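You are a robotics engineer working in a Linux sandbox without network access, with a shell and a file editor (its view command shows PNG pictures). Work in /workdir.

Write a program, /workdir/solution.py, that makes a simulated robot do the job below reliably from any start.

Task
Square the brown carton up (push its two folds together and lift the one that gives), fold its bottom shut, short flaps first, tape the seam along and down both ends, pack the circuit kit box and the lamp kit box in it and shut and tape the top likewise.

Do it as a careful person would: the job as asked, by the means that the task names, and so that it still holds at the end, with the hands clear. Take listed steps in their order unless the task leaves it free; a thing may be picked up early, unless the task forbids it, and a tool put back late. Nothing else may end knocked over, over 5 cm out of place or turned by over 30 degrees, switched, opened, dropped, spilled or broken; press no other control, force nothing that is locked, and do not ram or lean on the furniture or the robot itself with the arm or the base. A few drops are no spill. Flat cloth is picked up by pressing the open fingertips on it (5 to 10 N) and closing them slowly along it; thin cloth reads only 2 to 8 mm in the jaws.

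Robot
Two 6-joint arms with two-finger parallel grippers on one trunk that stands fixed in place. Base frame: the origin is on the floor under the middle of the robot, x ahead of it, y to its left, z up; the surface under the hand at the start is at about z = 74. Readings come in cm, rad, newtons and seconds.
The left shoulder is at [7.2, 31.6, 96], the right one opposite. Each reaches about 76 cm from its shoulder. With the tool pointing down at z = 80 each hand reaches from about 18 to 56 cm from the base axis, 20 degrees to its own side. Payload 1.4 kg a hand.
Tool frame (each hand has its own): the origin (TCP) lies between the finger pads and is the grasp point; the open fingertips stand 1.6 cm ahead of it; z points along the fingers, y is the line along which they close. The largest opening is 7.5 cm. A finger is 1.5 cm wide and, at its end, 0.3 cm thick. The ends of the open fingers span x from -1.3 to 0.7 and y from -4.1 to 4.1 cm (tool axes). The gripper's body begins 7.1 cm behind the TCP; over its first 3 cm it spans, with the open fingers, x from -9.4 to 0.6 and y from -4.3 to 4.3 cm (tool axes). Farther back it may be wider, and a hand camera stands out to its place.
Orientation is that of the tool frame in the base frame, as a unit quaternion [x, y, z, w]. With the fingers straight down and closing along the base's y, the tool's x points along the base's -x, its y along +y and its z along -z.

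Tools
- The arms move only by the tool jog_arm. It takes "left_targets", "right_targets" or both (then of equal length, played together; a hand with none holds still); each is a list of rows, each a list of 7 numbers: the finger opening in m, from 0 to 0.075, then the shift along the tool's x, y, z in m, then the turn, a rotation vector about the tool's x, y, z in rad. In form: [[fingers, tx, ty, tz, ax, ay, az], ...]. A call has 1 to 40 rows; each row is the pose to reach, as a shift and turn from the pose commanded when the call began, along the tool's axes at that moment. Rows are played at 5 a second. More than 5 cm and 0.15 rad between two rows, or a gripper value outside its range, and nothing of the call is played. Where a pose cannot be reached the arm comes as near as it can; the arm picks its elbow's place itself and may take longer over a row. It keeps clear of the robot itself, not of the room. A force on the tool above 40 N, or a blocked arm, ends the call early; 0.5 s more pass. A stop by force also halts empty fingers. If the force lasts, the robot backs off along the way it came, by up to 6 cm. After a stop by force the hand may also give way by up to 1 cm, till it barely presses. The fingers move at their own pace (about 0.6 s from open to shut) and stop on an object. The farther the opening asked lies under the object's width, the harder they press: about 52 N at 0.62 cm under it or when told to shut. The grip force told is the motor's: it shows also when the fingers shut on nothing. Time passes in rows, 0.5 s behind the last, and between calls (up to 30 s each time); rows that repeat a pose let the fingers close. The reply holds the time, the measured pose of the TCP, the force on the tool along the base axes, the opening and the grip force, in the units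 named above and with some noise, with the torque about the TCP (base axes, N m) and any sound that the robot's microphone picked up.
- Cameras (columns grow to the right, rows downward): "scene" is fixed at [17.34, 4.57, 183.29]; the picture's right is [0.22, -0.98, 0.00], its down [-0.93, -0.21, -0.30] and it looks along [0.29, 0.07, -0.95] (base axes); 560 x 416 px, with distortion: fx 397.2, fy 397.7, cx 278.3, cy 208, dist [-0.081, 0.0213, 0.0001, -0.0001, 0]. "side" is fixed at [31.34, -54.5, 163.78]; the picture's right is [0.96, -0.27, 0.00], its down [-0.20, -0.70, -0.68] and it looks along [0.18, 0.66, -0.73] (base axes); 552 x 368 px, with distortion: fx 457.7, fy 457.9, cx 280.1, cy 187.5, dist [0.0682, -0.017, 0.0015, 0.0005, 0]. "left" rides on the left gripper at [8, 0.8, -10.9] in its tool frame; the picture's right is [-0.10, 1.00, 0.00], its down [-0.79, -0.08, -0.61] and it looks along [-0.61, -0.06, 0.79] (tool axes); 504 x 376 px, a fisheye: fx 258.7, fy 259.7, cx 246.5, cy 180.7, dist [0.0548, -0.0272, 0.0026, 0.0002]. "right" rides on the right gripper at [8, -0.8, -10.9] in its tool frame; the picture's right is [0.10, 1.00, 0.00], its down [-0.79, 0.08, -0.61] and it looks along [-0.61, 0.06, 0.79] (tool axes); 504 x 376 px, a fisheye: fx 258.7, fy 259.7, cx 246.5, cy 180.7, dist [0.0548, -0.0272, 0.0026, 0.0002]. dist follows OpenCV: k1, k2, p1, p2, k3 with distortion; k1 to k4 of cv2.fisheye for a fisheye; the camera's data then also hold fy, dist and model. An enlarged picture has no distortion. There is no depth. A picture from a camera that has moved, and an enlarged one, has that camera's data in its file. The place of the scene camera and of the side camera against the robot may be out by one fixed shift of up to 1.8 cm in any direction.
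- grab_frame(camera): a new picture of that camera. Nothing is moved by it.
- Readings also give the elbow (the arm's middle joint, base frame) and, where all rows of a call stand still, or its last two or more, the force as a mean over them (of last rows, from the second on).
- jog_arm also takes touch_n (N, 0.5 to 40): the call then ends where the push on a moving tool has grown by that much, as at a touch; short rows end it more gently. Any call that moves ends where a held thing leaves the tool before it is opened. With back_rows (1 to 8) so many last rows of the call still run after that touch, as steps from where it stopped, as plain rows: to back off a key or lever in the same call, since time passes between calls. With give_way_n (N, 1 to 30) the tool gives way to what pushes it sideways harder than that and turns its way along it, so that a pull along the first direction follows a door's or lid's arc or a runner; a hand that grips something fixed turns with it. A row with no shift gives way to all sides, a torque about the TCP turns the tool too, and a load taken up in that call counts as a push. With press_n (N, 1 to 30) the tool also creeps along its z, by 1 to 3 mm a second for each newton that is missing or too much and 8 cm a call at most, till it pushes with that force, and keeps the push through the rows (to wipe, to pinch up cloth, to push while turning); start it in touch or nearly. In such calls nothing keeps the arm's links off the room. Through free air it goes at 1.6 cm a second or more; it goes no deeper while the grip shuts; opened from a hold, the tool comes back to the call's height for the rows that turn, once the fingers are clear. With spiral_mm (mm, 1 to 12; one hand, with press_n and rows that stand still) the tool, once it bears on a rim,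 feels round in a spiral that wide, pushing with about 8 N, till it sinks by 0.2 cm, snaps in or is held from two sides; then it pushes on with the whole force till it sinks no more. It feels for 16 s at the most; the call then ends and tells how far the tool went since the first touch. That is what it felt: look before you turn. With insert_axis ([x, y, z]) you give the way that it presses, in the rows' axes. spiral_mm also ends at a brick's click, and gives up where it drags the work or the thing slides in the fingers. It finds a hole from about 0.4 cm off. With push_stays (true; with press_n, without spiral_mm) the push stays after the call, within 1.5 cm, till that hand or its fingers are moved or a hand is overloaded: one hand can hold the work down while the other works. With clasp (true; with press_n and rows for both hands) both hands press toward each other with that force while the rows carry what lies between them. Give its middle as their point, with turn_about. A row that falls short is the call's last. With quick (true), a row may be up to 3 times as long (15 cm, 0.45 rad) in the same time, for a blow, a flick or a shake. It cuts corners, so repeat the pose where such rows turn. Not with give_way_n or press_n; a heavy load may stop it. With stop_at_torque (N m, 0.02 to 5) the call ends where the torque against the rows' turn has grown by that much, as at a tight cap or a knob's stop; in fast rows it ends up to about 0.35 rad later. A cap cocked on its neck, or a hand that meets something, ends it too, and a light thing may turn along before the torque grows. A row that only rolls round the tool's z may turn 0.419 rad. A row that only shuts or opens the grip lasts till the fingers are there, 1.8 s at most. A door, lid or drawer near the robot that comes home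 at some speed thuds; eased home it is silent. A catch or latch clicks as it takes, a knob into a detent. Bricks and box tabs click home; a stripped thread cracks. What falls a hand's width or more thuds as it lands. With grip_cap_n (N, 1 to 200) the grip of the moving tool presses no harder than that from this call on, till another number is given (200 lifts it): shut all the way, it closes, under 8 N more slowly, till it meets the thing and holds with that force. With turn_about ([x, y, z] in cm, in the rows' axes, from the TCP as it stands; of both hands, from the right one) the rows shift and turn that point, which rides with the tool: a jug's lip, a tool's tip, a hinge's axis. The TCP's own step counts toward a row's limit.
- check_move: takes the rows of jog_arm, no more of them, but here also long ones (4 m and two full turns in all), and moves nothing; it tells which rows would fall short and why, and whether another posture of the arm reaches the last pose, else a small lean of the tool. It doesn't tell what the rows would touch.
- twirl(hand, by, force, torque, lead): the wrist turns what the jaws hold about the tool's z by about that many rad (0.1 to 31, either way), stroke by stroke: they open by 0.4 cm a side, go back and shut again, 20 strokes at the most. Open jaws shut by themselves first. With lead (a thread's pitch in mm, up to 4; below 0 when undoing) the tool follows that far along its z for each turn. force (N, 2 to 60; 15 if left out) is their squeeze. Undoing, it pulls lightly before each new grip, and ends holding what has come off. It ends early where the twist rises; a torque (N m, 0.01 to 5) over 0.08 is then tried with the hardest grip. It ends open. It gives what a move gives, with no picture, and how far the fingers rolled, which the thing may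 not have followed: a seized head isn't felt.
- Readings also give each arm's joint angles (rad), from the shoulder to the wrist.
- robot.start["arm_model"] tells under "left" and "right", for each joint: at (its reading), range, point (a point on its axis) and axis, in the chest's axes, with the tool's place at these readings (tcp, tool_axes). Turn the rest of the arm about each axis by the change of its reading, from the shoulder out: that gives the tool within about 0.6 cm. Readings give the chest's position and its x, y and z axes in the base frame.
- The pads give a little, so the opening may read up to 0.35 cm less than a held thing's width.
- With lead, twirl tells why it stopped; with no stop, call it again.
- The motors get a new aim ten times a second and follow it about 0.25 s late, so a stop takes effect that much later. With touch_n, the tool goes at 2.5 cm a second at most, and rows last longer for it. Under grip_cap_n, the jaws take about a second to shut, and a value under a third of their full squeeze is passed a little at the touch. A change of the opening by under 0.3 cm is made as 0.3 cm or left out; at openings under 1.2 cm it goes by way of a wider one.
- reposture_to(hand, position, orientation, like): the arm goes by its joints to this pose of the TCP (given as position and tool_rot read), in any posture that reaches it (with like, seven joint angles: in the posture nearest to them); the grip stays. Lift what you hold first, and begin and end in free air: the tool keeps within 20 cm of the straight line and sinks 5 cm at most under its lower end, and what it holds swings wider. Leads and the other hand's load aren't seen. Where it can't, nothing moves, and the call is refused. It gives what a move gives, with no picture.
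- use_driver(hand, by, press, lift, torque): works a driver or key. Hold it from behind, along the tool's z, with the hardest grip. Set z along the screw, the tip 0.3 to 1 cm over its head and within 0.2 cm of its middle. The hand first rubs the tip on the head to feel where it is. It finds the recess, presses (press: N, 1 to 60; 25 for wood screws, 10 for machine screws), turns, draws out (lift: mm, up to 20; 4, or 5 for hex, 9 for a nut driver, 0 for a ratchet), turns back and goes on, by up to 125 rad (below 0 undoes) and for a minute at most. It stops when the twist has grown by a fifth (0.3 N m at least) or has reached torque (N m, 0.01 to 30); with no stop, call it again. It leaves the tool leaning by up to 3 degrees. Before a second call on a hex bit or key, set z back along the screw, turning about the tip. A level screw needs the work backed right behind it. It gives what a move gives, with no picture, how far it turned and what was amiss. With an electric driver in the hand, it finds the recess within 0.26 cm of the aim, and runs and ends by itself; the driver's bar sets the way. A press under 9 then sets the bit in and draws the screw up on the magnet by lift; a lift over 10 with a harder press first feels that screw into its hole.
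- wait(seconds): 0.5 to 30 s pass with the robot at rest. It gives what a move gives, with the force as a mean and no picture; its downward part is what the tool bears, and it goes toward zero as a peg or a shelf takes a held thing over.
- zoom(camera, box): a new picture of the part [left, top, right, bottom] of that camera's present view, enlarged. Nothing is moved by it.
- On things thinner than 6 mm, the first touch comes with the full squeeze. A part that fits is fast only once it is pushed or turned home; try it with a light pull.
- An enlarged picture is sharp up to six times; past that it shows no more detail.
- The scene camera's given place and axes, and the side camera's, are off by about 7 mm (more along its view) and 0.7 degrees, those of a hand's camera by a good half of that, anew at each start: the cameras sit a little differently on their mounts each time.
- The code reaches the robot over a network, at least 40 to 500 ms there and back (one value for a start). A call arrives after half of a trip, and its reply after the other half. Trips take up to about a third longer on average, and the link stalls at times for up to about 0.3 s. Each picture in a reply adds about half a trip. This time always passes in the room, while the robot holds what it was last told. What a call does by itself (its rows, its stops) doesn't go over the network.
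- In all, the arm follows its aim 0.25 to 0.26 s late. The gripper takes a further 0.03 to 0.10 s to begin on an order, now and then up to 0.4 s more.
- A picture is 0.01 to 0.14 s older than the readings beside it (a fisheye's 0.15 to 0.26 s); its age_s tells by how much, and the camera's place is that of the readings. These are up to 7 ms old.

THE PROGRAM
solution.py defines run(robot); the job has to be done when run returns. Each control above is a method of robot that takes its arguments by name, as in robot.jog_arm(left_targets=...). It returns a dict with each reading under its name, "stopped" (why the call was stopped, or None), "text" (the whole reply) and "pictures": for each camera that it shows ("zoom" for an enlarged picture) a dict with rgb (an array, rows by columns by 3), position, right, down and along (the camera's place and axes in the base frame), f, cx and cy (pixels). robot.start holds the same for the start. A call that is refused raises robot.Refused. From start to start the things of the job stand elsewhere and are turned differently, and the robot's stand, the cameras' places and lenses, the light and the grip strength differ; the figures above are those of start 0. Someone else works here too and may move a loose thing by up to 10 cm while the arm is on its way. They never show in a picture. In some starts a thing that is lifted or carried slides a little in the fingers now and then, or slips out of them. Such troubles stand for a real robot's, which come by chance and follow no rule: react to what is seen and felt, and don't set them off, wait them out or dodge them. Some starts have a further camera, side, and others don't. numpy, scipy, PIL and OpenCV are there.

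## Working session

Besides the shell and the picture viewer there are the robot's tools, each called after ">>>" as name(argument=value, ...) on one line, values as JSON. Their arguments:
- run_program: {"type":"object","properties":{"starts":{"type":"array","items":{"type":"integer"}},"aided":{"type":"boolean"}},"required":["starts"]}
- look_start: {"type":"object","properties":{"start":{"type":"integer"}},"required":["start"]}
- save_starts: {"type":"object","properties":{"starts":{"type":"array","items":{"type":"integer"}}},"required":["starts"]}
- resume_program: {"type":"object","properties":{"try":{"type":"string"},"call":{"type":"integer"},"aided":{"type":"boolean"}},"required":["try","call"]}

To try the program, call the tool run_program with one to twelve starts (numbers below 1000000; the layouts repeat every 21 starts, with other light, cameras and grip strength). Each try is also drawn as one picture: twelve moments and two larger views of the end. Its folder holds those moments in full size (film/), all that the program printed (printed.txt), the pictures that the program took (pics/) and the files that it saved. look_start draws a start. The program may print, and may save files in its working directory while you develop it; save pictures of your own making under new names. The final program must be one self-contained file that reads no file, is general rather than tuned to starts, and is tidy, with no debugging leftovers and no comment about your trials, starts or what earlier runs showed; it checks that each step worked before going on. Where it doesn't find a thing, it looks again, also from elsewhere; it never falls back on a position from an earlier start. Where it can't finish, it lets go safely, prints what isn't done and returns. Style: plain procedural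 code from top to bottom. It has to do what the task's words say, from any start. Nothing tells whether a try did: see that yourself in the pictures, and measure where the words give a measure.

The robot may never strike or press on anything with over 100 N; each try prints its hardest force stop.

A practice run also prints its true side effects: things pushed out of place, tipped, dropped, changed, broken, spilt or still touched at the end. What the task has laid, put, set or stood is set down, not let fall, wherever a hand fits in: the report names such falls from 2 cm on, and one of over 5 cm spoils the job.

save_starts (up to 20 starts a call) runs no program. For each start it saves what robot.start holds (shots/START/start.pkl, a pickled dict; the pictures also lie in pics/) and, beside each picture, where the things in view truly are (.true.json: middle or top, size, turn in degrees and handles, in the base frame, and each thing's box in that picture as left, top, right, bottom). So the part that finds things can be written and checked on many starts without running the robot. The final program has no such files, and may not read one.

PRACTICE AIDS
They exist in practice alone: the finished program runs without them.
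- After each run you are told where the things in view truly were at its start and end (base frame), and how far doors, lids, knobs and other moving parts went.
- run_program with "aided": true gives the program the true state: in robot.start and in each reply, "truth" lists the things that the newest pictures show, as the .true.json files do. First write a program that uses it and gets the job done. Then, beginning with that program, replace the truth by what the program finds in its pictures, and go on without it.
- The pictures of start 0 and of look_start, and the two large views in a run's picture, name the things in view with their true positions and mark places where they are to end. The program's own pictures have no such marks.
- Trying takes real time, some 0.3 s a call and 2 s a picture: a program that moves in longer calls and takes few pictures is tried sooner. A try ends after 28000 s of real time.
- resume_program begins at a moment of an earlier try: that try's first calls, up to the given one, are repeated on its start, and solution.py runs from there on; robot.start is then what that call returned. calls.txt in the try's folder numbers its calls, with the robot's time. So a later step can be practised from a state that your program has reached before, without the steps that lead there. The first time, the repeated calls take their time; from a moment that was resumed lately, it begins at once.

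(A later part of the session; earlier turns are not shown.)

View /workdir/v/sheet0.png

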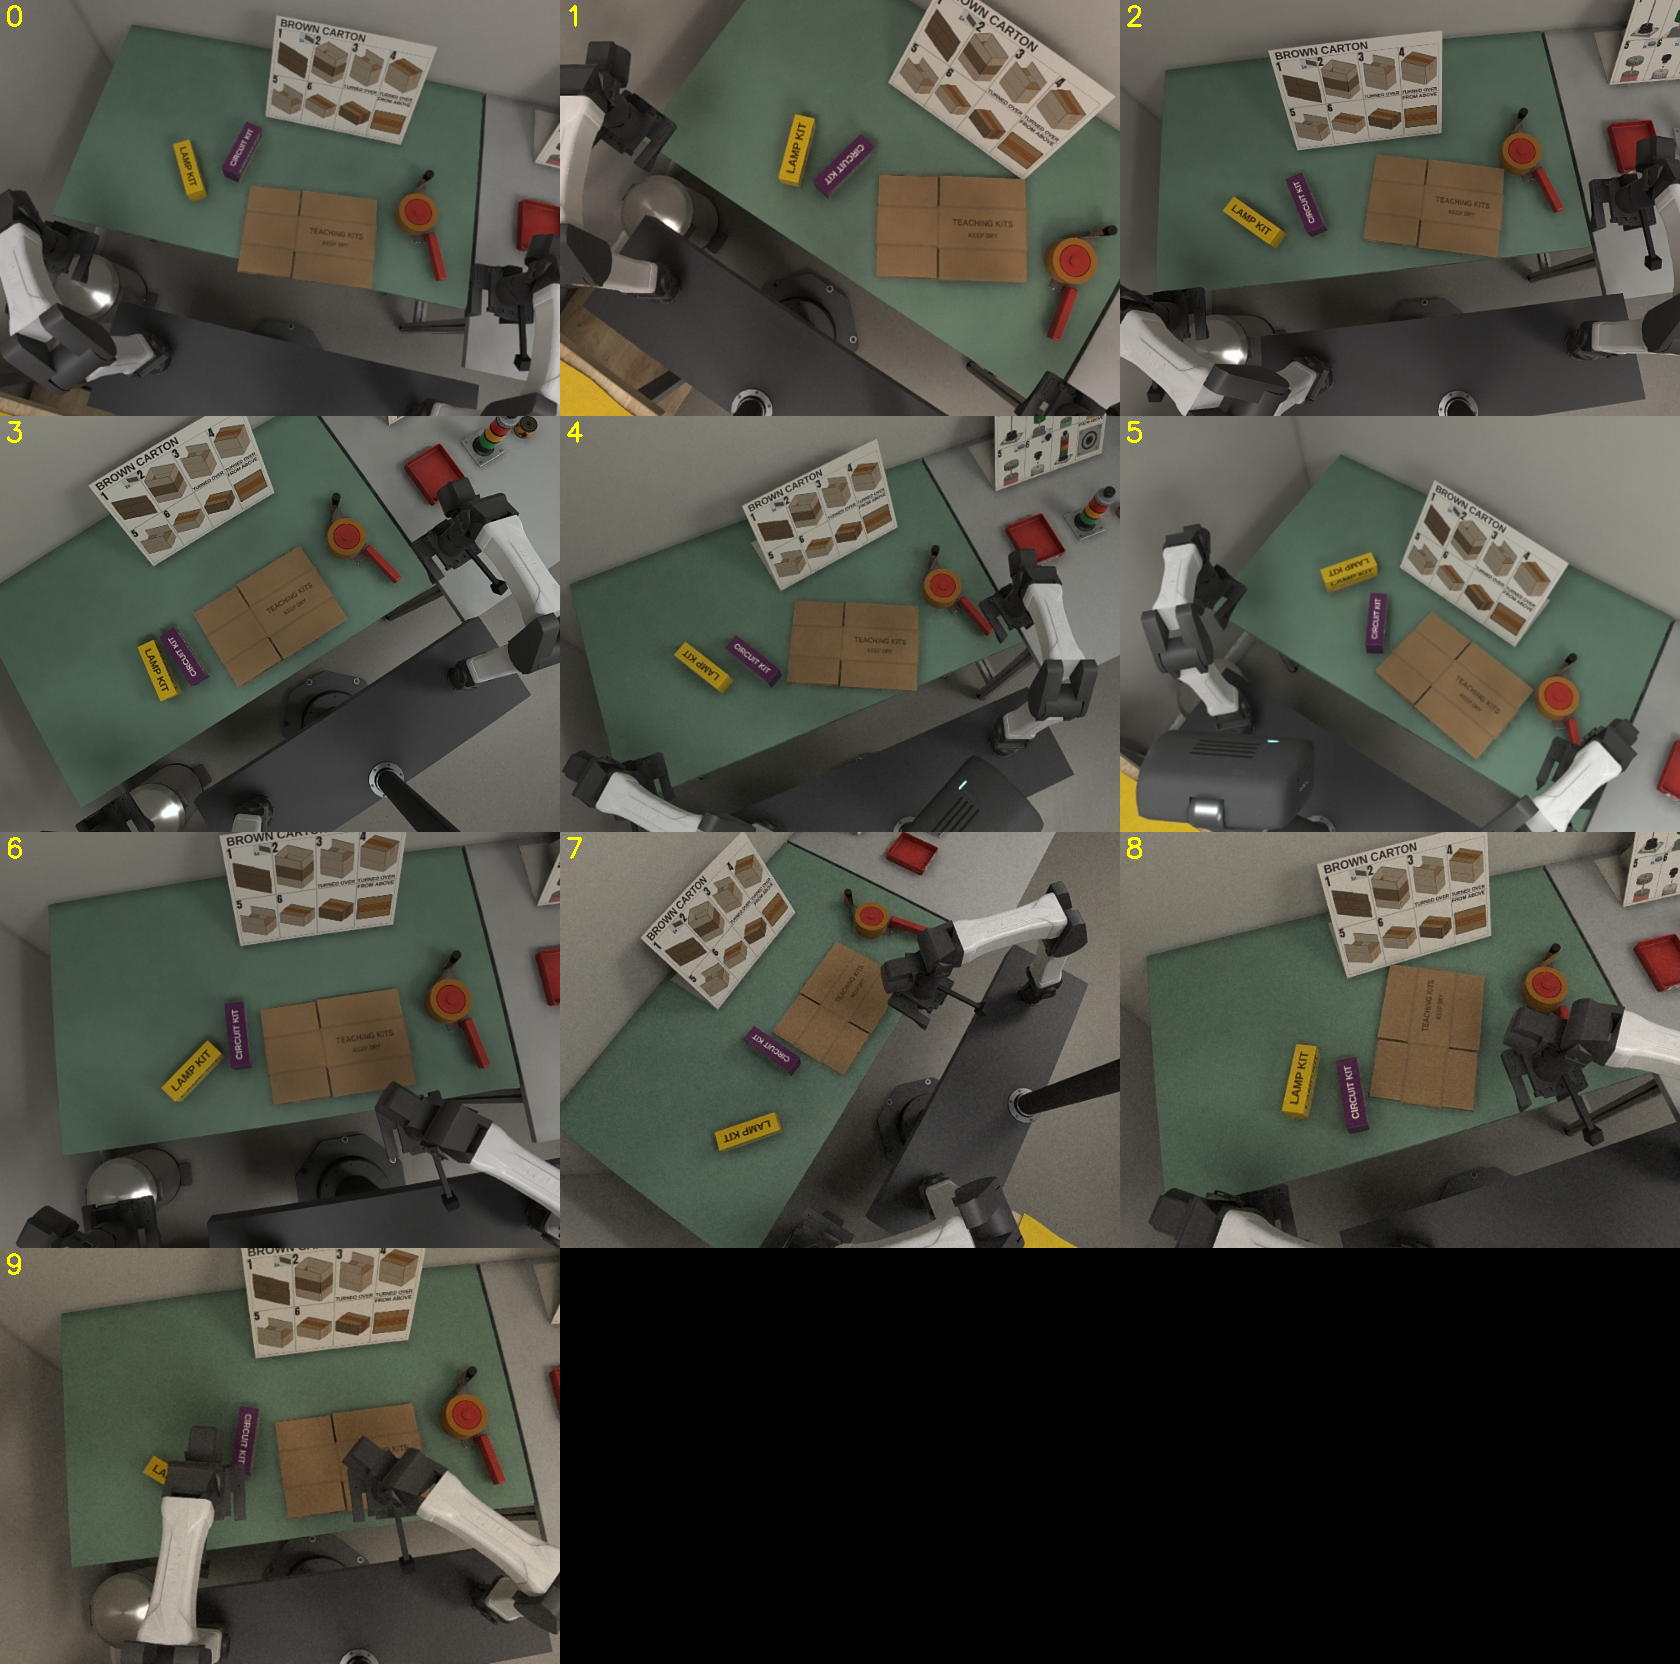

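View /workdir/v/sheet1.png

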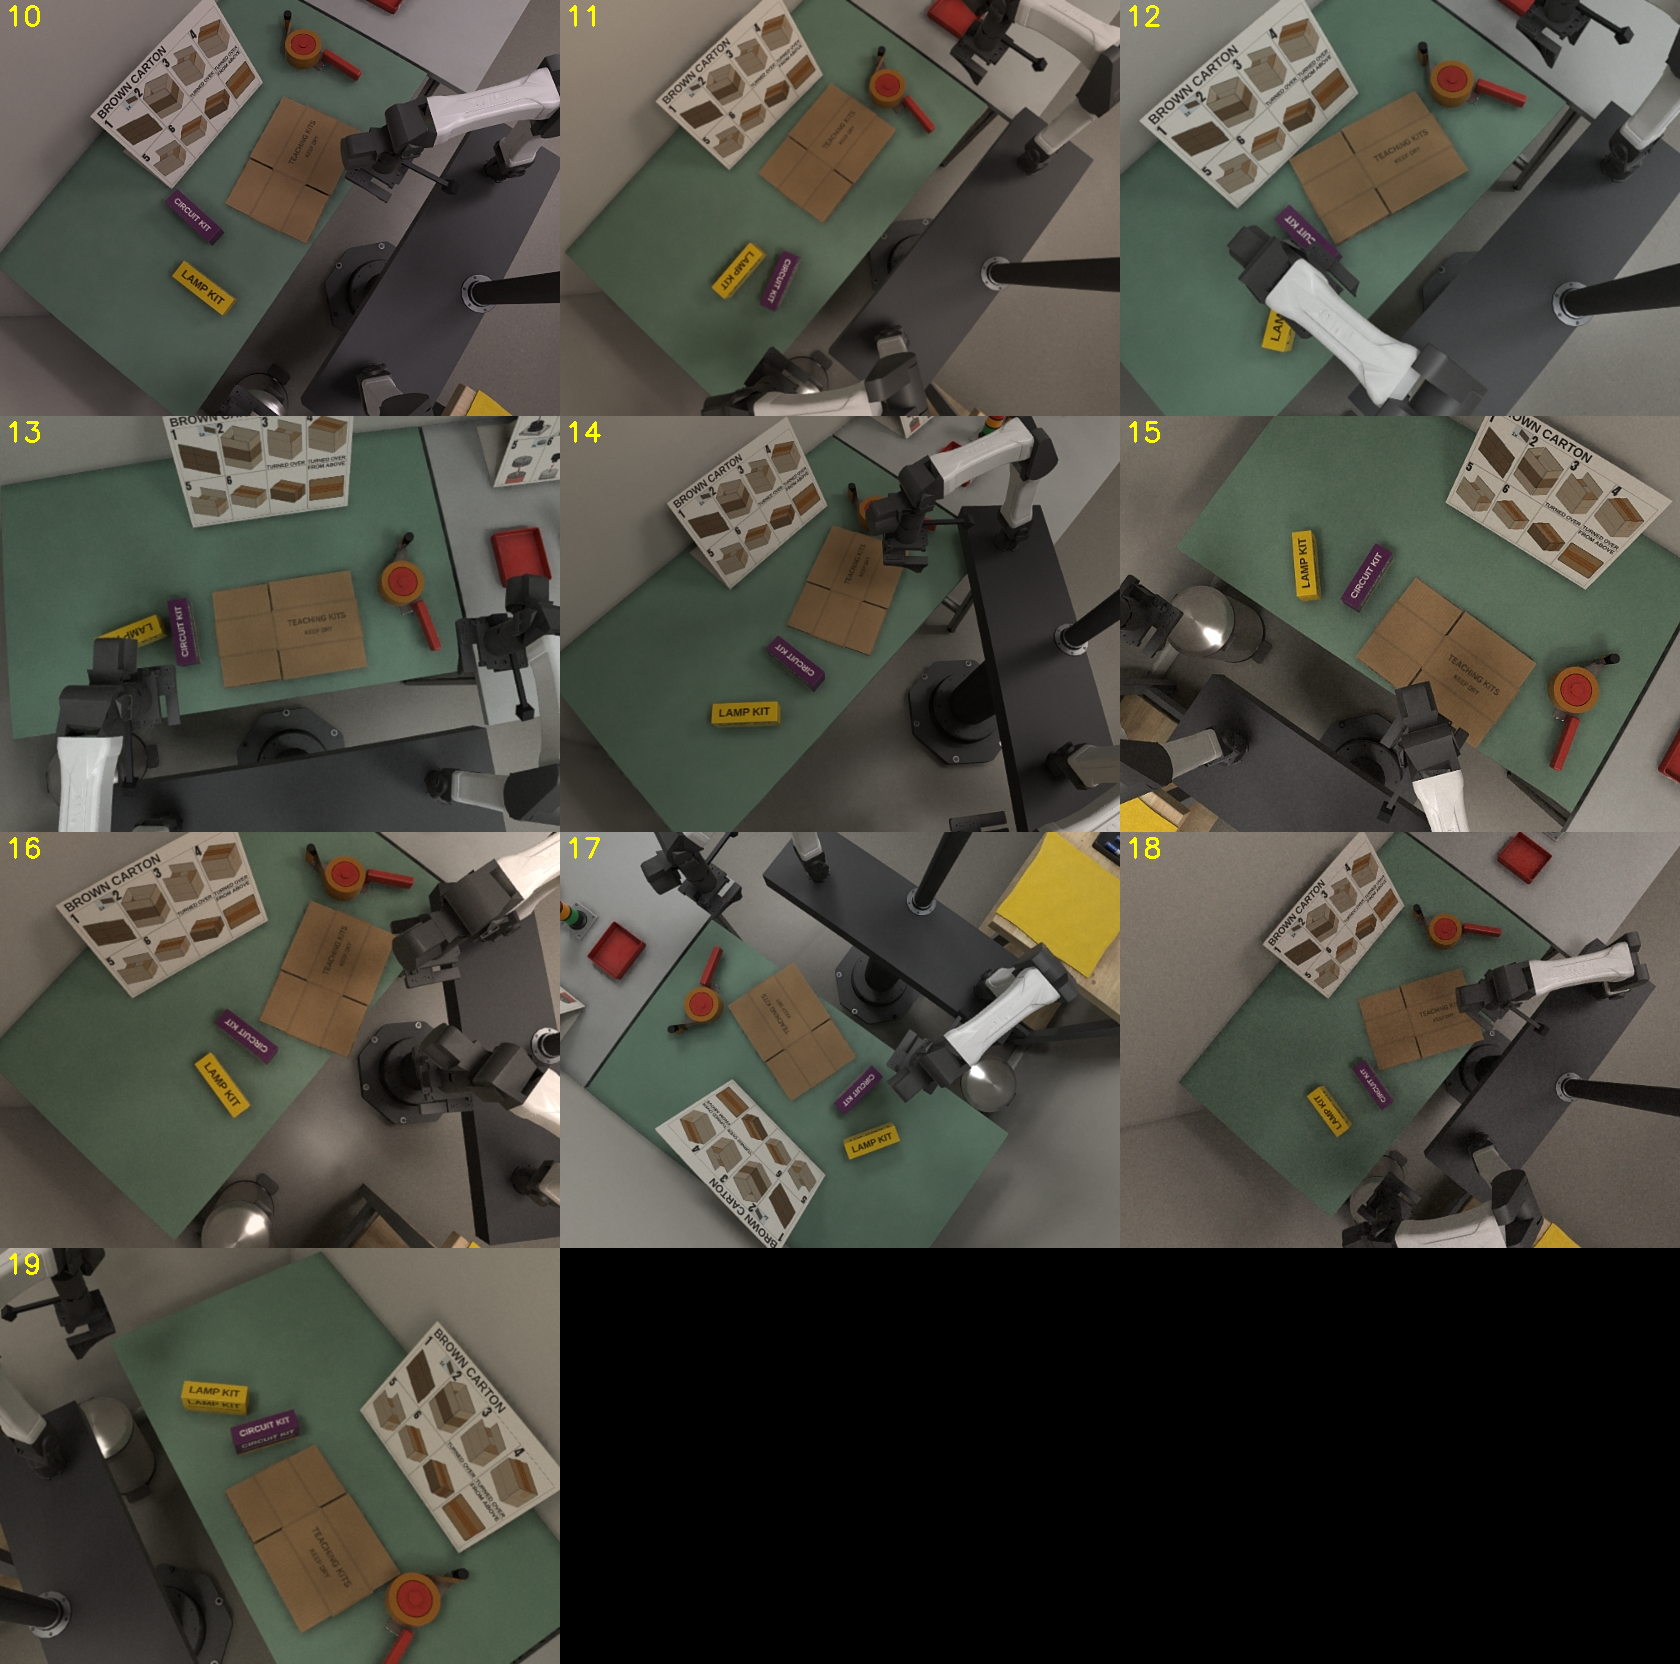

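```bash
cd /workdir; python3 -c "import mujoco; print(mujoco.__version__)"; python3 -c "import numba" ; cat > solution.py <<'E'
import numpy as np
from PIL import Image
def run(robot):
    print([a for a in dir(robot) if not a.startswith('_')])
    print(robot.start.get('truth'))
    for n,(c,b) in enumerate([('scene',[260,5,440,150]),('scene',[270,25,360,85]),('scene',[345,40,435,100]),('scene',[262,70,352,130]),('scene',[330,80,420,145]),
        ('scene',[370,160,480,290]),('scene',[385,160,455,225]),('scene',[385,205,455,260]),('scene',[230,175,390,295]),('side',[360,80,552,320]),('side',[320,290,450,368]),('side',[180,180,360,368]),('right',[230,140,350,300]),('side',[0,0,200,150])]):
        r=robot.zoom(camera=c,box=b)
        p=r['pictures']['zoom']
        print(n,{a:(v if a!='rgb' else v.shape) for a,v in p.items()}, r.keys())
E
```

```text
3.10.0Traceback (most recent call last):
  File "<string>", line 1, in <module>
    import numba
ModuleNotFoundError: No module named 'numba'
```

>>> run_program(starts=[0], aided=true)

```text
start 0: the program ran to its end; ended at 7 s after 14 calls; force stops 0; side effects: none; picture: runs/003_start0/film.png
truly, at the start (base frame, cm): brown carton middle [44.5, 9.4, 74.2], turned -85.0 degrees; circuit kit box middle [64.4, 25.7, 77.2], turned -12.0 degrees; brown carton inside top [40.0, 9.0, 81.8], turned -85.0 degrees; lamp kit box middle [55.4, 38.9, 77.2], turned -149.0 degrees; red tape gun middle [53.9, -28.1, 76.9], turned 21.0 degrees; brown carton right bottom flap middle [37.8, -9.8, 74.4], turned to -0.0 degrees (shut 90.0, open 0.0); brown carton back bottom flap middle [37.0, -6.3, 75.1], turned to 0.0 degrees (shut 90.0, open 0.0); brown carton right wall middle [46.2, -9.0, 74.4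], turned to 2.0 degrees (shut 90.0, open 0.0); brown carton back wall middle [45.9, -5.5, 75.1], turned to 178.0 degrees (shut 90.0, open 0.0); brown carton right top flap middle [54.7, -8.2, 74.4], turned to -0.0 degrees (shut 90.0, open 0.0)
truly, at the end (base frame, cm): brown carton middle [44.5, 9.4, 74.2], turned -85.0 degrees; circuit kit box middle [64.4, 25.7, 77.2], turned -12.0 degrees; brown carton inside top [40.0, 9.0, 81.8], turned -85.0 degrees; lamp kit box middle [55.4, 38.9, 77.2], turned -149.0 degrees; red tape gun middle [53.9, -28.1, 76.9], turned 21.0 degrees; brown carton right bottom flap middle [37.8, -9.8, 74.4], turned to -0.0 degrees (shut 90.0, open 0.0); brown carton back bottom flap middle [37.0, -6.3, 75.1], turned to 0.0 degrees (shut 90.0, open 0.0); brown carton right wall middle [46.2, -9.0, 74.4], turned to 2.0 degrees (shut 90.0, open 0.0); brown carton back wall middle [45.9, -5.5, 75.1], turned to 178.0 degrees (shut 90.0, open 0.0); brown carton right top flap middle [54.7, -8.2, 74.4], turned to -0.0 degrees (shut 90.0, open 0.0)
truly, parts that move: brown carton right bottom flap turns from 90 (shut) to 0 (open) degrees: -0 at the start, -0 to -0 on the way, -0 at the end; brown carton back bottom flap turns from 90 (shut) to 0 (open) degrees: 0 at the start, 0 to 0 on the way, 0 at the end; brown carton right wall turns from 90 (shut) to 0 (open) degrees: 2 at the start, 2 to 2 on the way, 2 at the end; brown carton back wall turns from 90 (shut) to 0 (open) degrees: 178 at the start, 178 to 178 on the way, 178 at the end; brown carton right top flap turns from 90 (shut) to 0 (open) degrees: -0 at the start, -0 to -0 on the way, -0 at the end
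y([ 17.34,   4.57, 183.29]), 'right': array([ 0.2206, -0.9754,  0.    ]), 'down': array([-0.9306, -0.2105, -0.2996]), 'along': array([ 0.2922,  0.0661, -0.9541]), 'f': 2941.3, 'cx': -783.3, 'cy': 22.6, 'age_s': 0.037, 'rgb': (414, 560, 3)} dict_keys(['stopped', 'text', '7.41 times; it has an f, cx and cy of its own', 'truth', 'pictures'])
8 {'position': array([ 17.34,   4.57, 183.29]), 'right': array([ 0.2206, -0.9754,  0.    ]), 'down': array([-0.9306, -0.2105, -0.2996]), 'along': array([ 0.2922,  0.0661, -0.9541]), 'f': 1357.5, 'cx': 170.0, 'cy': 113.5, 'age_s': 0.046, 'rgb': (414, 560, 3)} dict_keys(['stopped', 'text', '3.42 times; it has an f, cx and cy of its own', 'truth', 'pictures'])
9 {'position': array([ 31.34, -54.5 , 163.78]), 'right': array([ 0.9632, -0.2689,  0.    ]), 'down': array([-0.1963, -0.7033, -0.6833]), 'along': array([ 0.1837,  0.6581, -0.7302]), 'f': 715.4, 'cx': 119.8, 'cy': 167.1, 'age_s': 0.014, 'rgb': (372, 552, 3)} dict_keys(['stopped', 'text', '1.56 times; it has an f, cx and cy of its own', 'truth', 'pictures'])
10 {'position': array([ 31.34, -54.5 , 163.78]), 'right': array([ 0.9632, -0.2689,  0.    ]), 'down': array([-0.1963, -0.7033, -0.6833]), 'along': array([ 0.1837,  0.6581, -0.7302]), 'f': 1968.7, 'cx': -169.5, 'cy': -414.5, 'age_s': 0.024, 'rgb': (372, 552, 3)} dict_keys(['stopped', 'text', '4.30 times; it has an f, cx and cy of its own', 'truth', 'pictures'])
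11 {'position': array([ 31.34, -54.5 , 163.78]), 'right': array([ 0.9632, -0.2689,  0.    ]), 'down': array([-0.1963, -0.7033, -0.6833]), 'along': array([ 0.1837,  0.6581, -0.7302]), 'f': 917.1, 'cx': 296.0, 'cy': 14.9, 'age_s': 0.036, 'rgb': (372, 552, 3)} dict_keys(['stopped', 'text', '2.00 times; it has an f, cx and cy of its own', 'truth', 'pictures'])
12 {'position': array([ 22.37, -38.71, 107.86]), 'right': array([-0.0861,  0.9962, -0.0039]), 'down': array([0.7949, 0.0711, 0.6026]), 'along': array([ 0.6006,  0.0487, -0.7981]), 'f': 740.8, 'cx': 110.6, 'cy': 122.2, 'age_s': 0.252, 'rgb': (504, 504, 3)} dict_keys(['stopped', 'text', '2.86 times; it has an f, cx and cy of its own', 'truth', 'pictures'])
13 {'position': array([ 31.34, -54.5 , 163.78]), 'right': array([ 0.9632, -0.2689,  0.    ]), 'down': array([-0.1963, -0.7033, -0.6833]), 'along': array([ 0.1837,  0.6581, -0.7302]), 'f': 1147.4, 'cx': 692.9, 'cy': 464.8, 'age_s': 0.016, 'rgb': (372, 552, 3)} dict_keys(['stopped', 'text', '2.51 times; it has an f, cx and cy of its own', 'truth', 'pictures'])
```

```bash
cd /workdir; ls -R runs/003_start0 | head -70; head -c 5000 runs/003_start0/printed.txt; cat runs/003_start0/calls.txt; cat > mont.py <<'E'
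import sys,glob,numpy as np
from PIL import Image,ImageDraw
def mont(files,out,cols=3,w=None):
    ims=[Image.open(f).convert('RGB') for f in files]
    if w: ims=[i.resize((w,int(i.height*w/i.width)),Image.LANCZOS) for i in ims]
    W=max(i.width for i in ims);H=max(i.height for i in ims)
    rows=(len(ims)+cols-1)//cols
    M=Image.new('RGB',(W*cols,H*rows))
    for k,(i,f) in enumerate(zip(ims,files)):
        d=ImageDraw.Draw(i); d.rectangle([0,0,170,14],fill=(0,0,0)); d.text((2,2),f.split('/')[-1][:28],fill=(255,255,0))
        M.paste(i,(k%cols*W,k//cols*H))
    M.save(out,quality=90)
if __name__=='__main__':
    mont(sys.argv[4:],sys.argv[1],int(sys.argv[2]),int(sys.argv[3]) or None)
E
python3 mont.py v/a.jpg 3 0 $(ls runs/003_start0/pics/*zoom*.png | head -6);python3 mont.py v/b.jpg 3 0 $(ls runs/003_start0/pics/*zoom*.png | tail -8)
```

```text
runs/003_start0:
calls.txt
film
film.png
pics
printed.txt
solution.py

runs/003_start0/film:
00_0s.png
01_0s.png
02_0s.png
03_5s.png
04_5s.png
05_5s.png
06_5s.png
07_5s.png
08_5s.png
09_7s.png
10_7s.png
11_7s.png

runs/003_start0/pics:
000_left.json
000_left.png
000_right.json
000_right.png
000_scene.json
000_scene.png
000_side.json
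000_side.png
001_zoom.json
001_zoom.png
002_zoom.json
002_zoom.png
003_zoom.json
003_zoom.png
004_zoom.json
004_zoom.png
005_zoom.json
005_zoom.png
006_zoom.json
006_zoom.png
007_zoom.json
007_zoom.png
008_zoom.json
008_zoom.png
009_zoom.json
009_zoom.png
010_zoom.json
010_zoom.png
011_zoom.json
011_zoom.png
013_zoom.json
013_zoom.png
014_zoom.json
014_zoom.png
015_zoom.json
015_zoom.png
['Refused', 'start']
[{'name': 'brown carton', 'centre': [44.5, 9.4, 74.2], 'size': [22.0, 10.1, 0.4], 'yaw': -85.0, 'tilt': 0, 'foot_top_z': [74.0, 74.3]}, {'name': 'circuit kit box', 'centre': [64.4, 25.7, 77.2], 'size': [16.0, 4.8, 6.5], 'yaw': -12.0, 'tilt': 0, 'foot_top_z': [74.0, 80.5]}, {'name': 'brown carton inside', 'top': [40.0, 9.0, 81.8], 'size': [20.8, 13.8], 'yaw': -85.0}, {'name': 'lamp kit box', 'centre': [55.4, 38.9, 77.2], 'size': [16.0, 4.8, 6.5], 'yaw': -149.0, 'tilt': 0, 'foot_top_z': [74.0, 80.5]}, {'name': 'red tape gun', 'centre': [53.9, -28.1, 76.9], 'size': [30.7, 12.5, 5.8], 'yaw': 21.0, 'tilt': 0, 'foot_top_z': [74.0, 79.8], 'handles': [[45.8, -33.0, 76.9]]}, {'name': 'brown carton right bottom flap', 'centre': [37.8, -9.8, 74.4], 'handles': [[34.6, -7.7, 74.4]], 'moves': 'turns', 'axis': [-0.09, 0.99, -0.03], 'pivot': [41.6, -9.4, 74.4], 'now': -0.0, 'shut_open': [90.0, 0.0]}, {'name': 'brown carton back bottom flap', 'centre': [37.0, -6.3, 75.1], 'handles': [[34.4, -10.2, 75.1]], 'moves': 'turns', 'axis': [0.09, -1.0, 0.0], 'pivot': [40.8, -6.0, 75.1], 'now': 0.0, 'shut_open': [90.0, 0.0]}, {'name': 'brown carton right wall', 'centre': [46.2, -9.0, 74.4], 'moves': 'turns', 'axis': [-1.0, -0.09, 0.0], 'pivot': [45.5, -1.5, 74.3], 'now': 2.0, 'shut_open': [90.0, 0.0]}, {'name': 'brown carton back wall', 'centre': [45.9, -5.5, 75.1], 'moves': 'turns', 'axis': [-1.0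, -0.09, 0.0], 'pivot': [46.9, -16.5, 74.9], 'now': 178.0, 'shut_open': [90.0, 0.0]}, {'name': 'brown carton right top flap', 'centre': [54.7, -8.2, 74.4], 'handles': [[57.6, -7.9, 74.4]], 'moves': 'turns', 'axis': [0.09, -0.99, 0.03], 'pivot': [50.9, -8.6, 74.4], 'now': -0.0, 'shut_open': [90.0, 0.0]}]
0 {'position': array([ 17.34,   4.57, 183.29]), 'right': array([ 0.2206, -0.9754,  0.    ]), 'down': array([-0.9306, -0.2105, -0.2996]), 'along': array([ 0.2922,  0.0661, -0.9541]), 'f': 1083.7, 'cx': 77.4, 'cy': 571.8, 'age_s': 0.026, 'rgb': (414, 560, 3)} dict_keys(['stopped', 'text', '2.73 times; it has an f, cx and cy of its own', 'truth', 'pictures'])
1 {'position': array([ 17.34,   4.57, 183.29]), 'right': array([ 0.2206, -0.9754,  0.    ]), 'down': array([-0.9306, -0.2105, -0.2996]), 'along': array([ 0.2922,  0.0661, -0.9541]), 'f': 2422.6, 'cx': 51.4, 'cy': 1153.0, 'age_s': 0.036, 'rgb': (414, 560, 3)} dict_keys(['stopped', 'text', '6.10 times; it has an f, cx and cy of its own', 'truth', 'pictures'])
2 {'position': array([ 17.34,   4.57, 183.29]), 'right': array([ 0.2206, -0.9754,  0.    ]), 'down': array([-0.9306, -0.2105, -0.2996]), 'along': array([ 0.2922,  0.0661, -0.9541]), 'f': 2374.0, 'cx': -401.9, 'cy': 1046.5, 'age_s': 0.025, 'rgb': (414, 560, 3)} dict_keys(['stopped', 'text', '5.98 times; it has an f, cx and cy of its own', 'truth', 'pictures'])
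3 {'position': array([ 17.34,   4.57, 183.29]), 'right': array([ 0.2206, -0.9754,  0.    ]), 'down': array([-0.9306, -0.2105, -0.2996]), 'along': array([ 0.2922,  0.0661, -0.9541]), 'f': 2440.7, 'cx': 101.2, 'cy': 875.6, 'age_s': 0.018, 'rgb': (414, 560, 3)} dict_keys(['stopped', 'text', '6.14 times; it has an f, cx and cy of its own', 'truth', 'pictures'])
4 {'position': array([ 17.34,   4.57, 183.29]), 'right': array([ 0.2206, -0.9754,  0.    ]), 'down': array([-0.9306, -0.2105, -0.2996]), 'along': array([ 0.2922,  0.0661, -0.9541]), 'f': 2404.7, 'cx': -314.0, 'cy': 792.1, 'age_s': 0.041, 'rgb': (414, 560, 3)} dict_keys(['stopped', 'text', '6.05 times; it has an f, cx and cy of its own', 'truth', 'pictures'])
5 {'position': array([ 17.34,   4.57, 183.29]), 'right': array([ 0.2206, -0.9754,  0.    ]), 'down': array([-0.9306, -0.2105, -0.2996]), 'along': array([ 0.2922,  0.0661, -0.9541]), 'f': 1236.2, 'cx': -184.8, 'cy': 152.5, 'age_s': 0.041, 'rgb': (414, 560, 3)} dict_keys(['stopped', 'text', '3.11 times; it has an f, cx and cy of its own', 'truth', 'pictures'])
6 {'position': array([ 17.34,   4.57, 183.29]), 'right': array([ 0.2206, -0.9754,  0.    ]), 'down': array([-0.9306, -0.2105, -0.2996]), 'along': array([ 0.2922,  0.0661, -0.9541]), 'f': 2488.5, 'cx': -619.4, 'cy': 305.4, 'age_s': 0.024, 'rgb': (414, 560, 3)} dict_keys(['stopped', 'text', '6.27 times; it has an f, cx and cy of its own', 'truth', 'pictures'])
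7 {'position': array([ 17.34,   4.57, 183.29]), 'right': array([ 0.2206, -0.9754,  0.    ]), 'down': array([-0.9306, -0.2105, -0.2996]), 'along': array([ 0.2922,  0.0661, -0.9541]), 'f': 2941.3, 'cx': -783.3, 'cy': 22.6, 'age_s': 0.037, 'rgb': (414, 560, 3)} dict_keys(['stopped', 'text', '7.41 times; it has an f, cx and cy of its own', 'truth', 'pictures'])
8 {'position': array([ 17.34,   4.57, 183.29]), 'right': array([ 0.2206, -0.9754,  0.    ]), 'down': array([-0.9306, -0.2105, -0.2996]), 'along': array([ 0.2922,  0.0661, -0.9541]), 'f': 1357.5, 'cx': 170.0, 'cy': 113.5, 'age_s': 0.046, 'rgb': (414, 560, 3)} dict_keys(['stopped', 'text', '3.42 times; it has an f, cx and cy of its own', 'truth', 'pictures'])
9 {'position': array([ 31.34, -54.5 ,1 0.2 s zoom
2 0.7 s zoom
3 1.2 s zoom
4 1.7 s zoom
5 2.2 s zoom
6 2.7 s zoom
7 3.3 s zoom
8 3.8 s zoom
9 4.4 s zoom
10 4.9 s zoom
11 5.4 s zoom
12 6.0 s zoom
13 6.5 s zoom
14 7.0 s zoom
```

View /workdir/v/a.jpg

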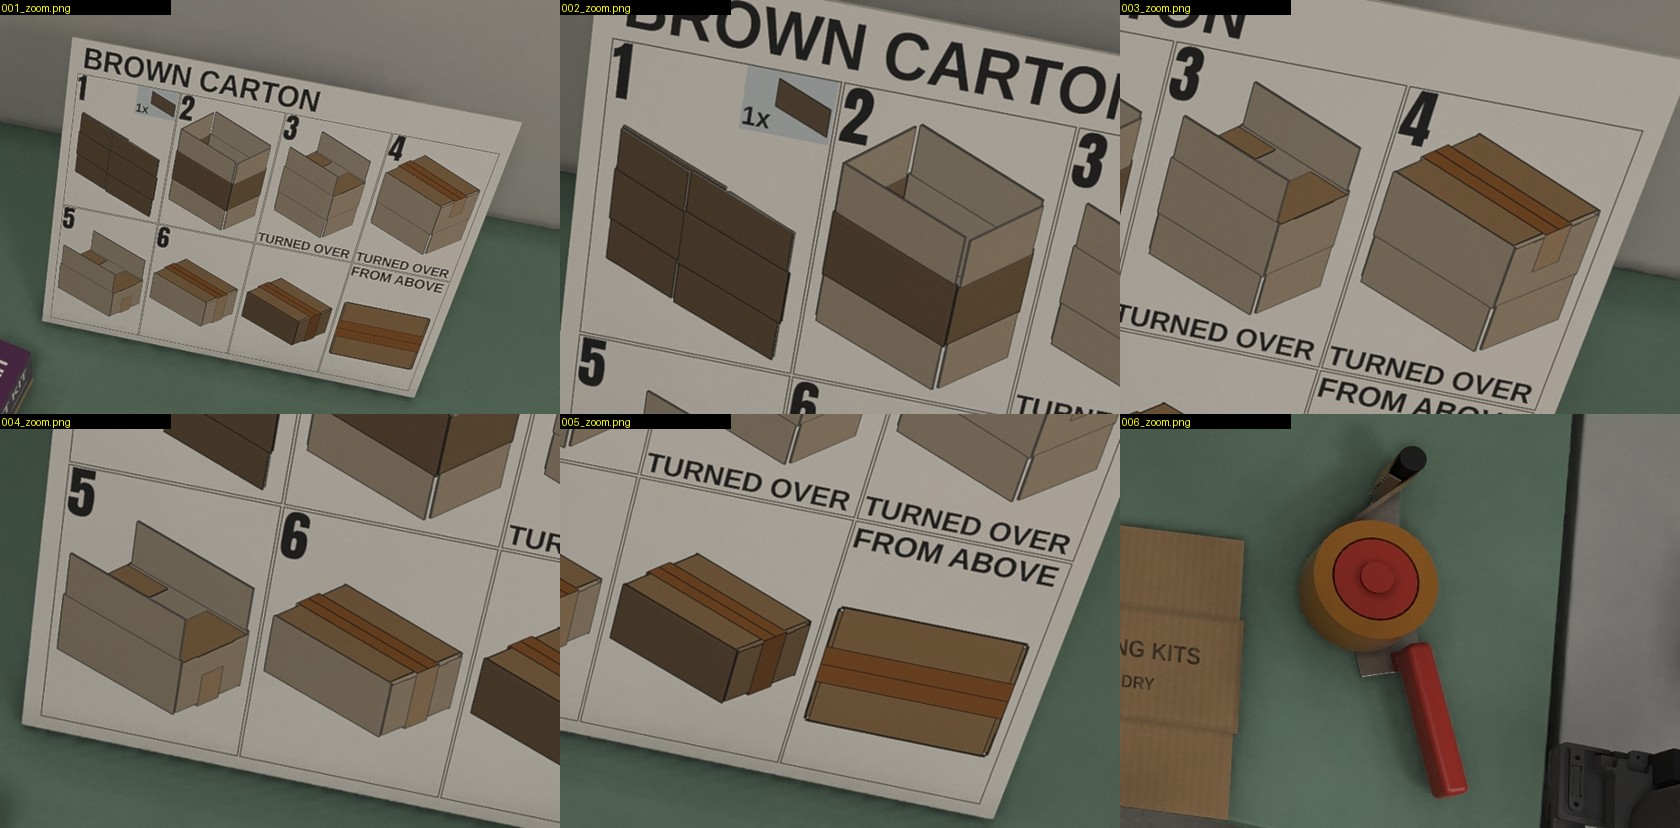

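View /workdir/v/b.jpg

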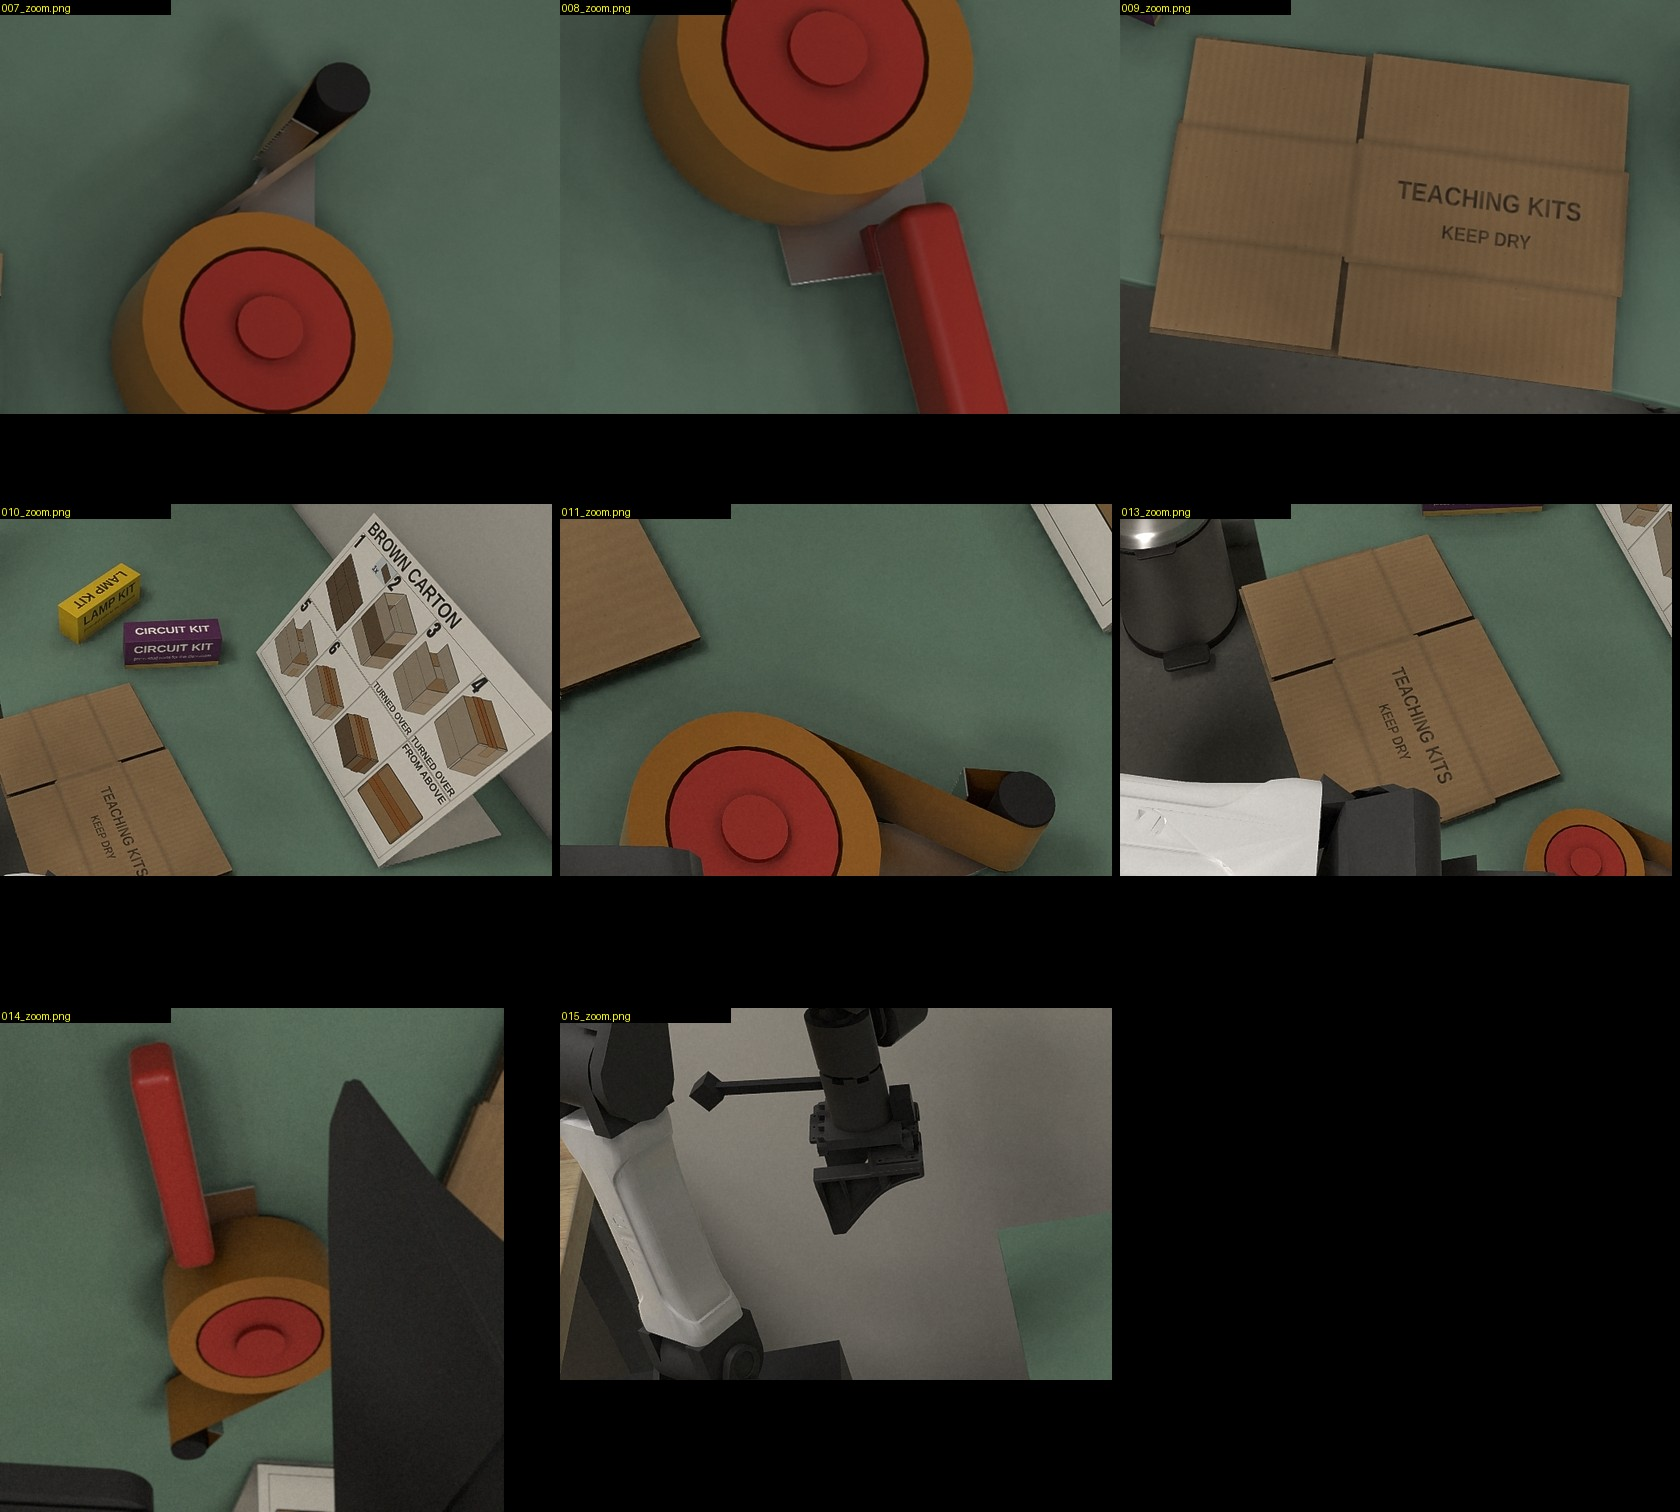

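View /workdir/runs/003_start0/film.png

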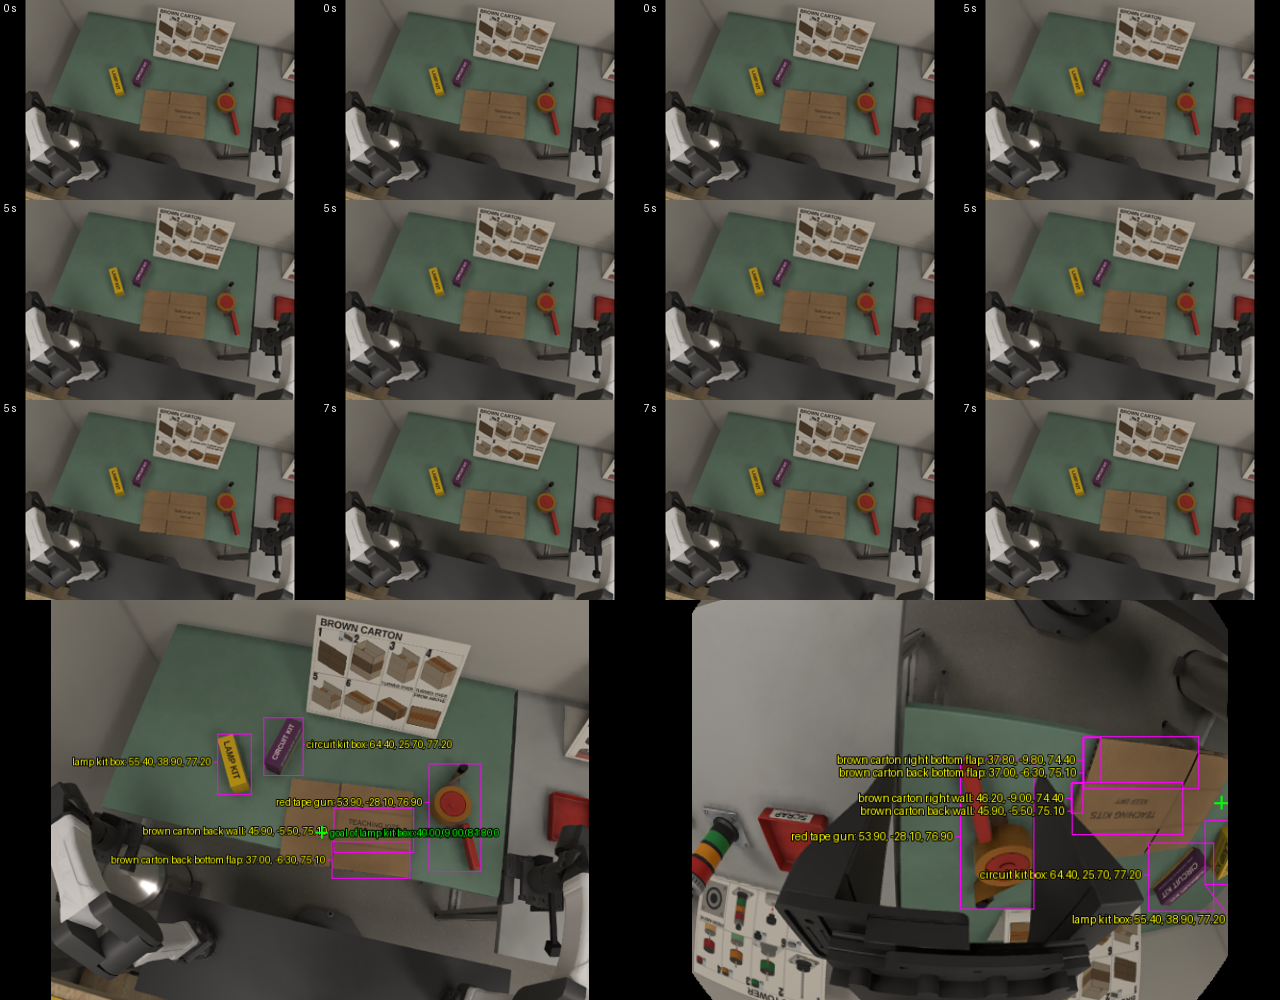

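```bash
cd /workdir
cat > fkcheck.py <<'E'
import pickle,numpy as np
from scipy.spatial.transform import Rotation as Ro
np.set_printoptions(precision=3,suppress=True)
for s in (0,1,7):
  d=pickle.load(open(f'shots/{s}/start.pkl','rb'))
  for h in('left','right'):
    m=d['arm_model'][h]
    q0=np.array([0,0,0,np.pi/2,0,np.pi/2,0])
    T=np.eye(4);pts=[];ax=[]
    for i in range(7):
        a=np.array(m['axis'][i]);p=np.array(m['point'][i])
        pts.append(T[:3,:3]@p+T[:3,3]);ax.append(T[:3,:3]@a)
        if i==2: continue
        R=Ro.from_rotvec(a/np.linalg.norm(a)*(q0[i]-m['at'][i])).as_matrix()
        M=np.eye(4);M[:3,:3]=R;M[:3,3]=p-R@p;T=T@M
    print(s,h);print(np.hstack([pts,ax])[[0,1,3,4,5,6]]) if s==0 else None;print(T[:3,:3]@m['tcp']+T[:3,3],(T[:3,:3]@np.array(m['tool_axes']).T).round(3).tolist())
E
python3 fkcheck.py
```

```text
0 left
[[ 6.    30.    -4.09   0.     0.    -1.   ]
 [ 7.999 29.995  0.    -0.     1.     0.   ]
 [ 7.998 30.001 26.405 -0.     1.     0.   ]
 [32.499 29.999 32.396 -0.     1.    -0.   ]
 [39.893 29.998 36.349  0.    -0.     1.   ]
 [43.43  29.995 32.397 -1.     0.     0.   ]]
[56.521 30.004 27.991] [[-0.0, -0.0, 1.0], [0.0, 1.0, -0.0], [-1.0, 0.0, -0.0]]
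0 right
[[  6.    -30.     -4.09    0.      0.      1.   ]
 [  8.004 -29.998  -0.     -0.      1.      0.   ]
 [  7.999 -29.996  26.398  -0.      1.     -0.   ]
 [ 32.501 -30.002  32.402  -0.      1.     -0.   ]
 [ 39.903 -30.004  36.35   -0.      0.     -1.   ]
 [ 43.431 -30.003  32.403   1.      0.     -0.   ]]
[ 56.534 -29.999  27.995] [[-0.0, -0.0, 1.0], [-0.0, 1.0, 0.0], [-1.0, 0.0, -0.0]]
1 left
[56.531 29.999 28.001] [[0.0, -0.0, 1.0], [-0.0, 1.0, 0.0], [-1.0, -0.0, 0.0]]
1 right
[ 56.535 -29.997  27.997] [[-0.0, 0.0, 1.0], [-0.0, 1.0, -0.0], [-1.0, -0.0, -0.0]]
7 left
[56.536 30.001 27.994] [[-0.0, -0.0, 1.0], [-0.0, 1.0, 0.0], [-1.0, -0.0, -0.0]]
7 right
[ 56.529 -30.003  28.002] [[-0.0, 0.0, 1.0], [0.0, 1.0, -0.0], [-1.0, -0.0, 0.0]]
```

>>> save_starts(starts=[21,22,23,35,37,100,101,102,103,104,5000,5001,5002,5003,77777,77778])

```text
shots/21: start.pkl, pics/000_scene.true.json, pics/000_right.true.json, pics/000_left.true.json, pics/000_side.true.json
shots/22: start.pkl, pics/000_scene.true.json, pics/000_right.true.json, pics/000_left.true.json, pics/000_side.true.json
shots/23: start.pkl, pics/000_scene.true.json, pics/000_right.true.json, pics/000_left.true.json, pics/000_side.true.json
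shots/35: start.pkl, pics/000_scene.true.json, pics/000_right.true.json, pics/000_left.true.json, pics/000_side.true.json
shots/37: start.pkl, pics/000_scene.true.json, pics/000_right.true.json, pics/000_left.true.json, pics/000_side.true.json
shots/100: start.pkl, pics/000_scene.true.json, pics/000_right.true.json, pics/000_left.true.json, pics/000_side.true.json
shots/101: start.pkl, pics/000_scene.true.json, pics/000_right.true.json, pics/000_left.true.json, pics/000_side.true.json
shots/102: start.pkl, pics/000_scene.true.json, pics/000_right.true.json, pics/000_left.true.json, pics/000_side.true.json
shots/103: start.pkl, pics/000_scene.true.json, pics/000_right.true.json, pics/000_left.true.json, pics/000_side.true.json
shots/104: start.pkl, pics/000_scene.true.json, pics/000_right.true.json, pics/000_left.true.json, pics/000_side.true.json
shots/5000: start.pkl, pics/000_scene.true.json, pics/000_right.true.json, pics/000_left.true.json, pics/000_side.true.json
shots/5001: start.pkl, pics/000_scene.true.json, pics/000_right.true.json, pics/000_left.true.json, pics/000_side.true.json
shots/5002: start.pkl, pics/000_scene.true.json, pics/000_right.true.json, pics/000_left.true.json, pics/000_side.true.json
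shots/5003: start.pkl, pics/000_scene.true.json, pics/000_right.true.json, pics/000_left.true.json, pics/000_side.true.json
shots/77777: start.pkl, pics/000_scene.true.json, pics/000_right.true.json, pics/000_left.true.json, pics/000_side.true.json
shots/77778: start.pkl, pics/000_scene.true.json, pics/000_right.true.json, pics/000_left.true.json, pics/000_side.true.json
```

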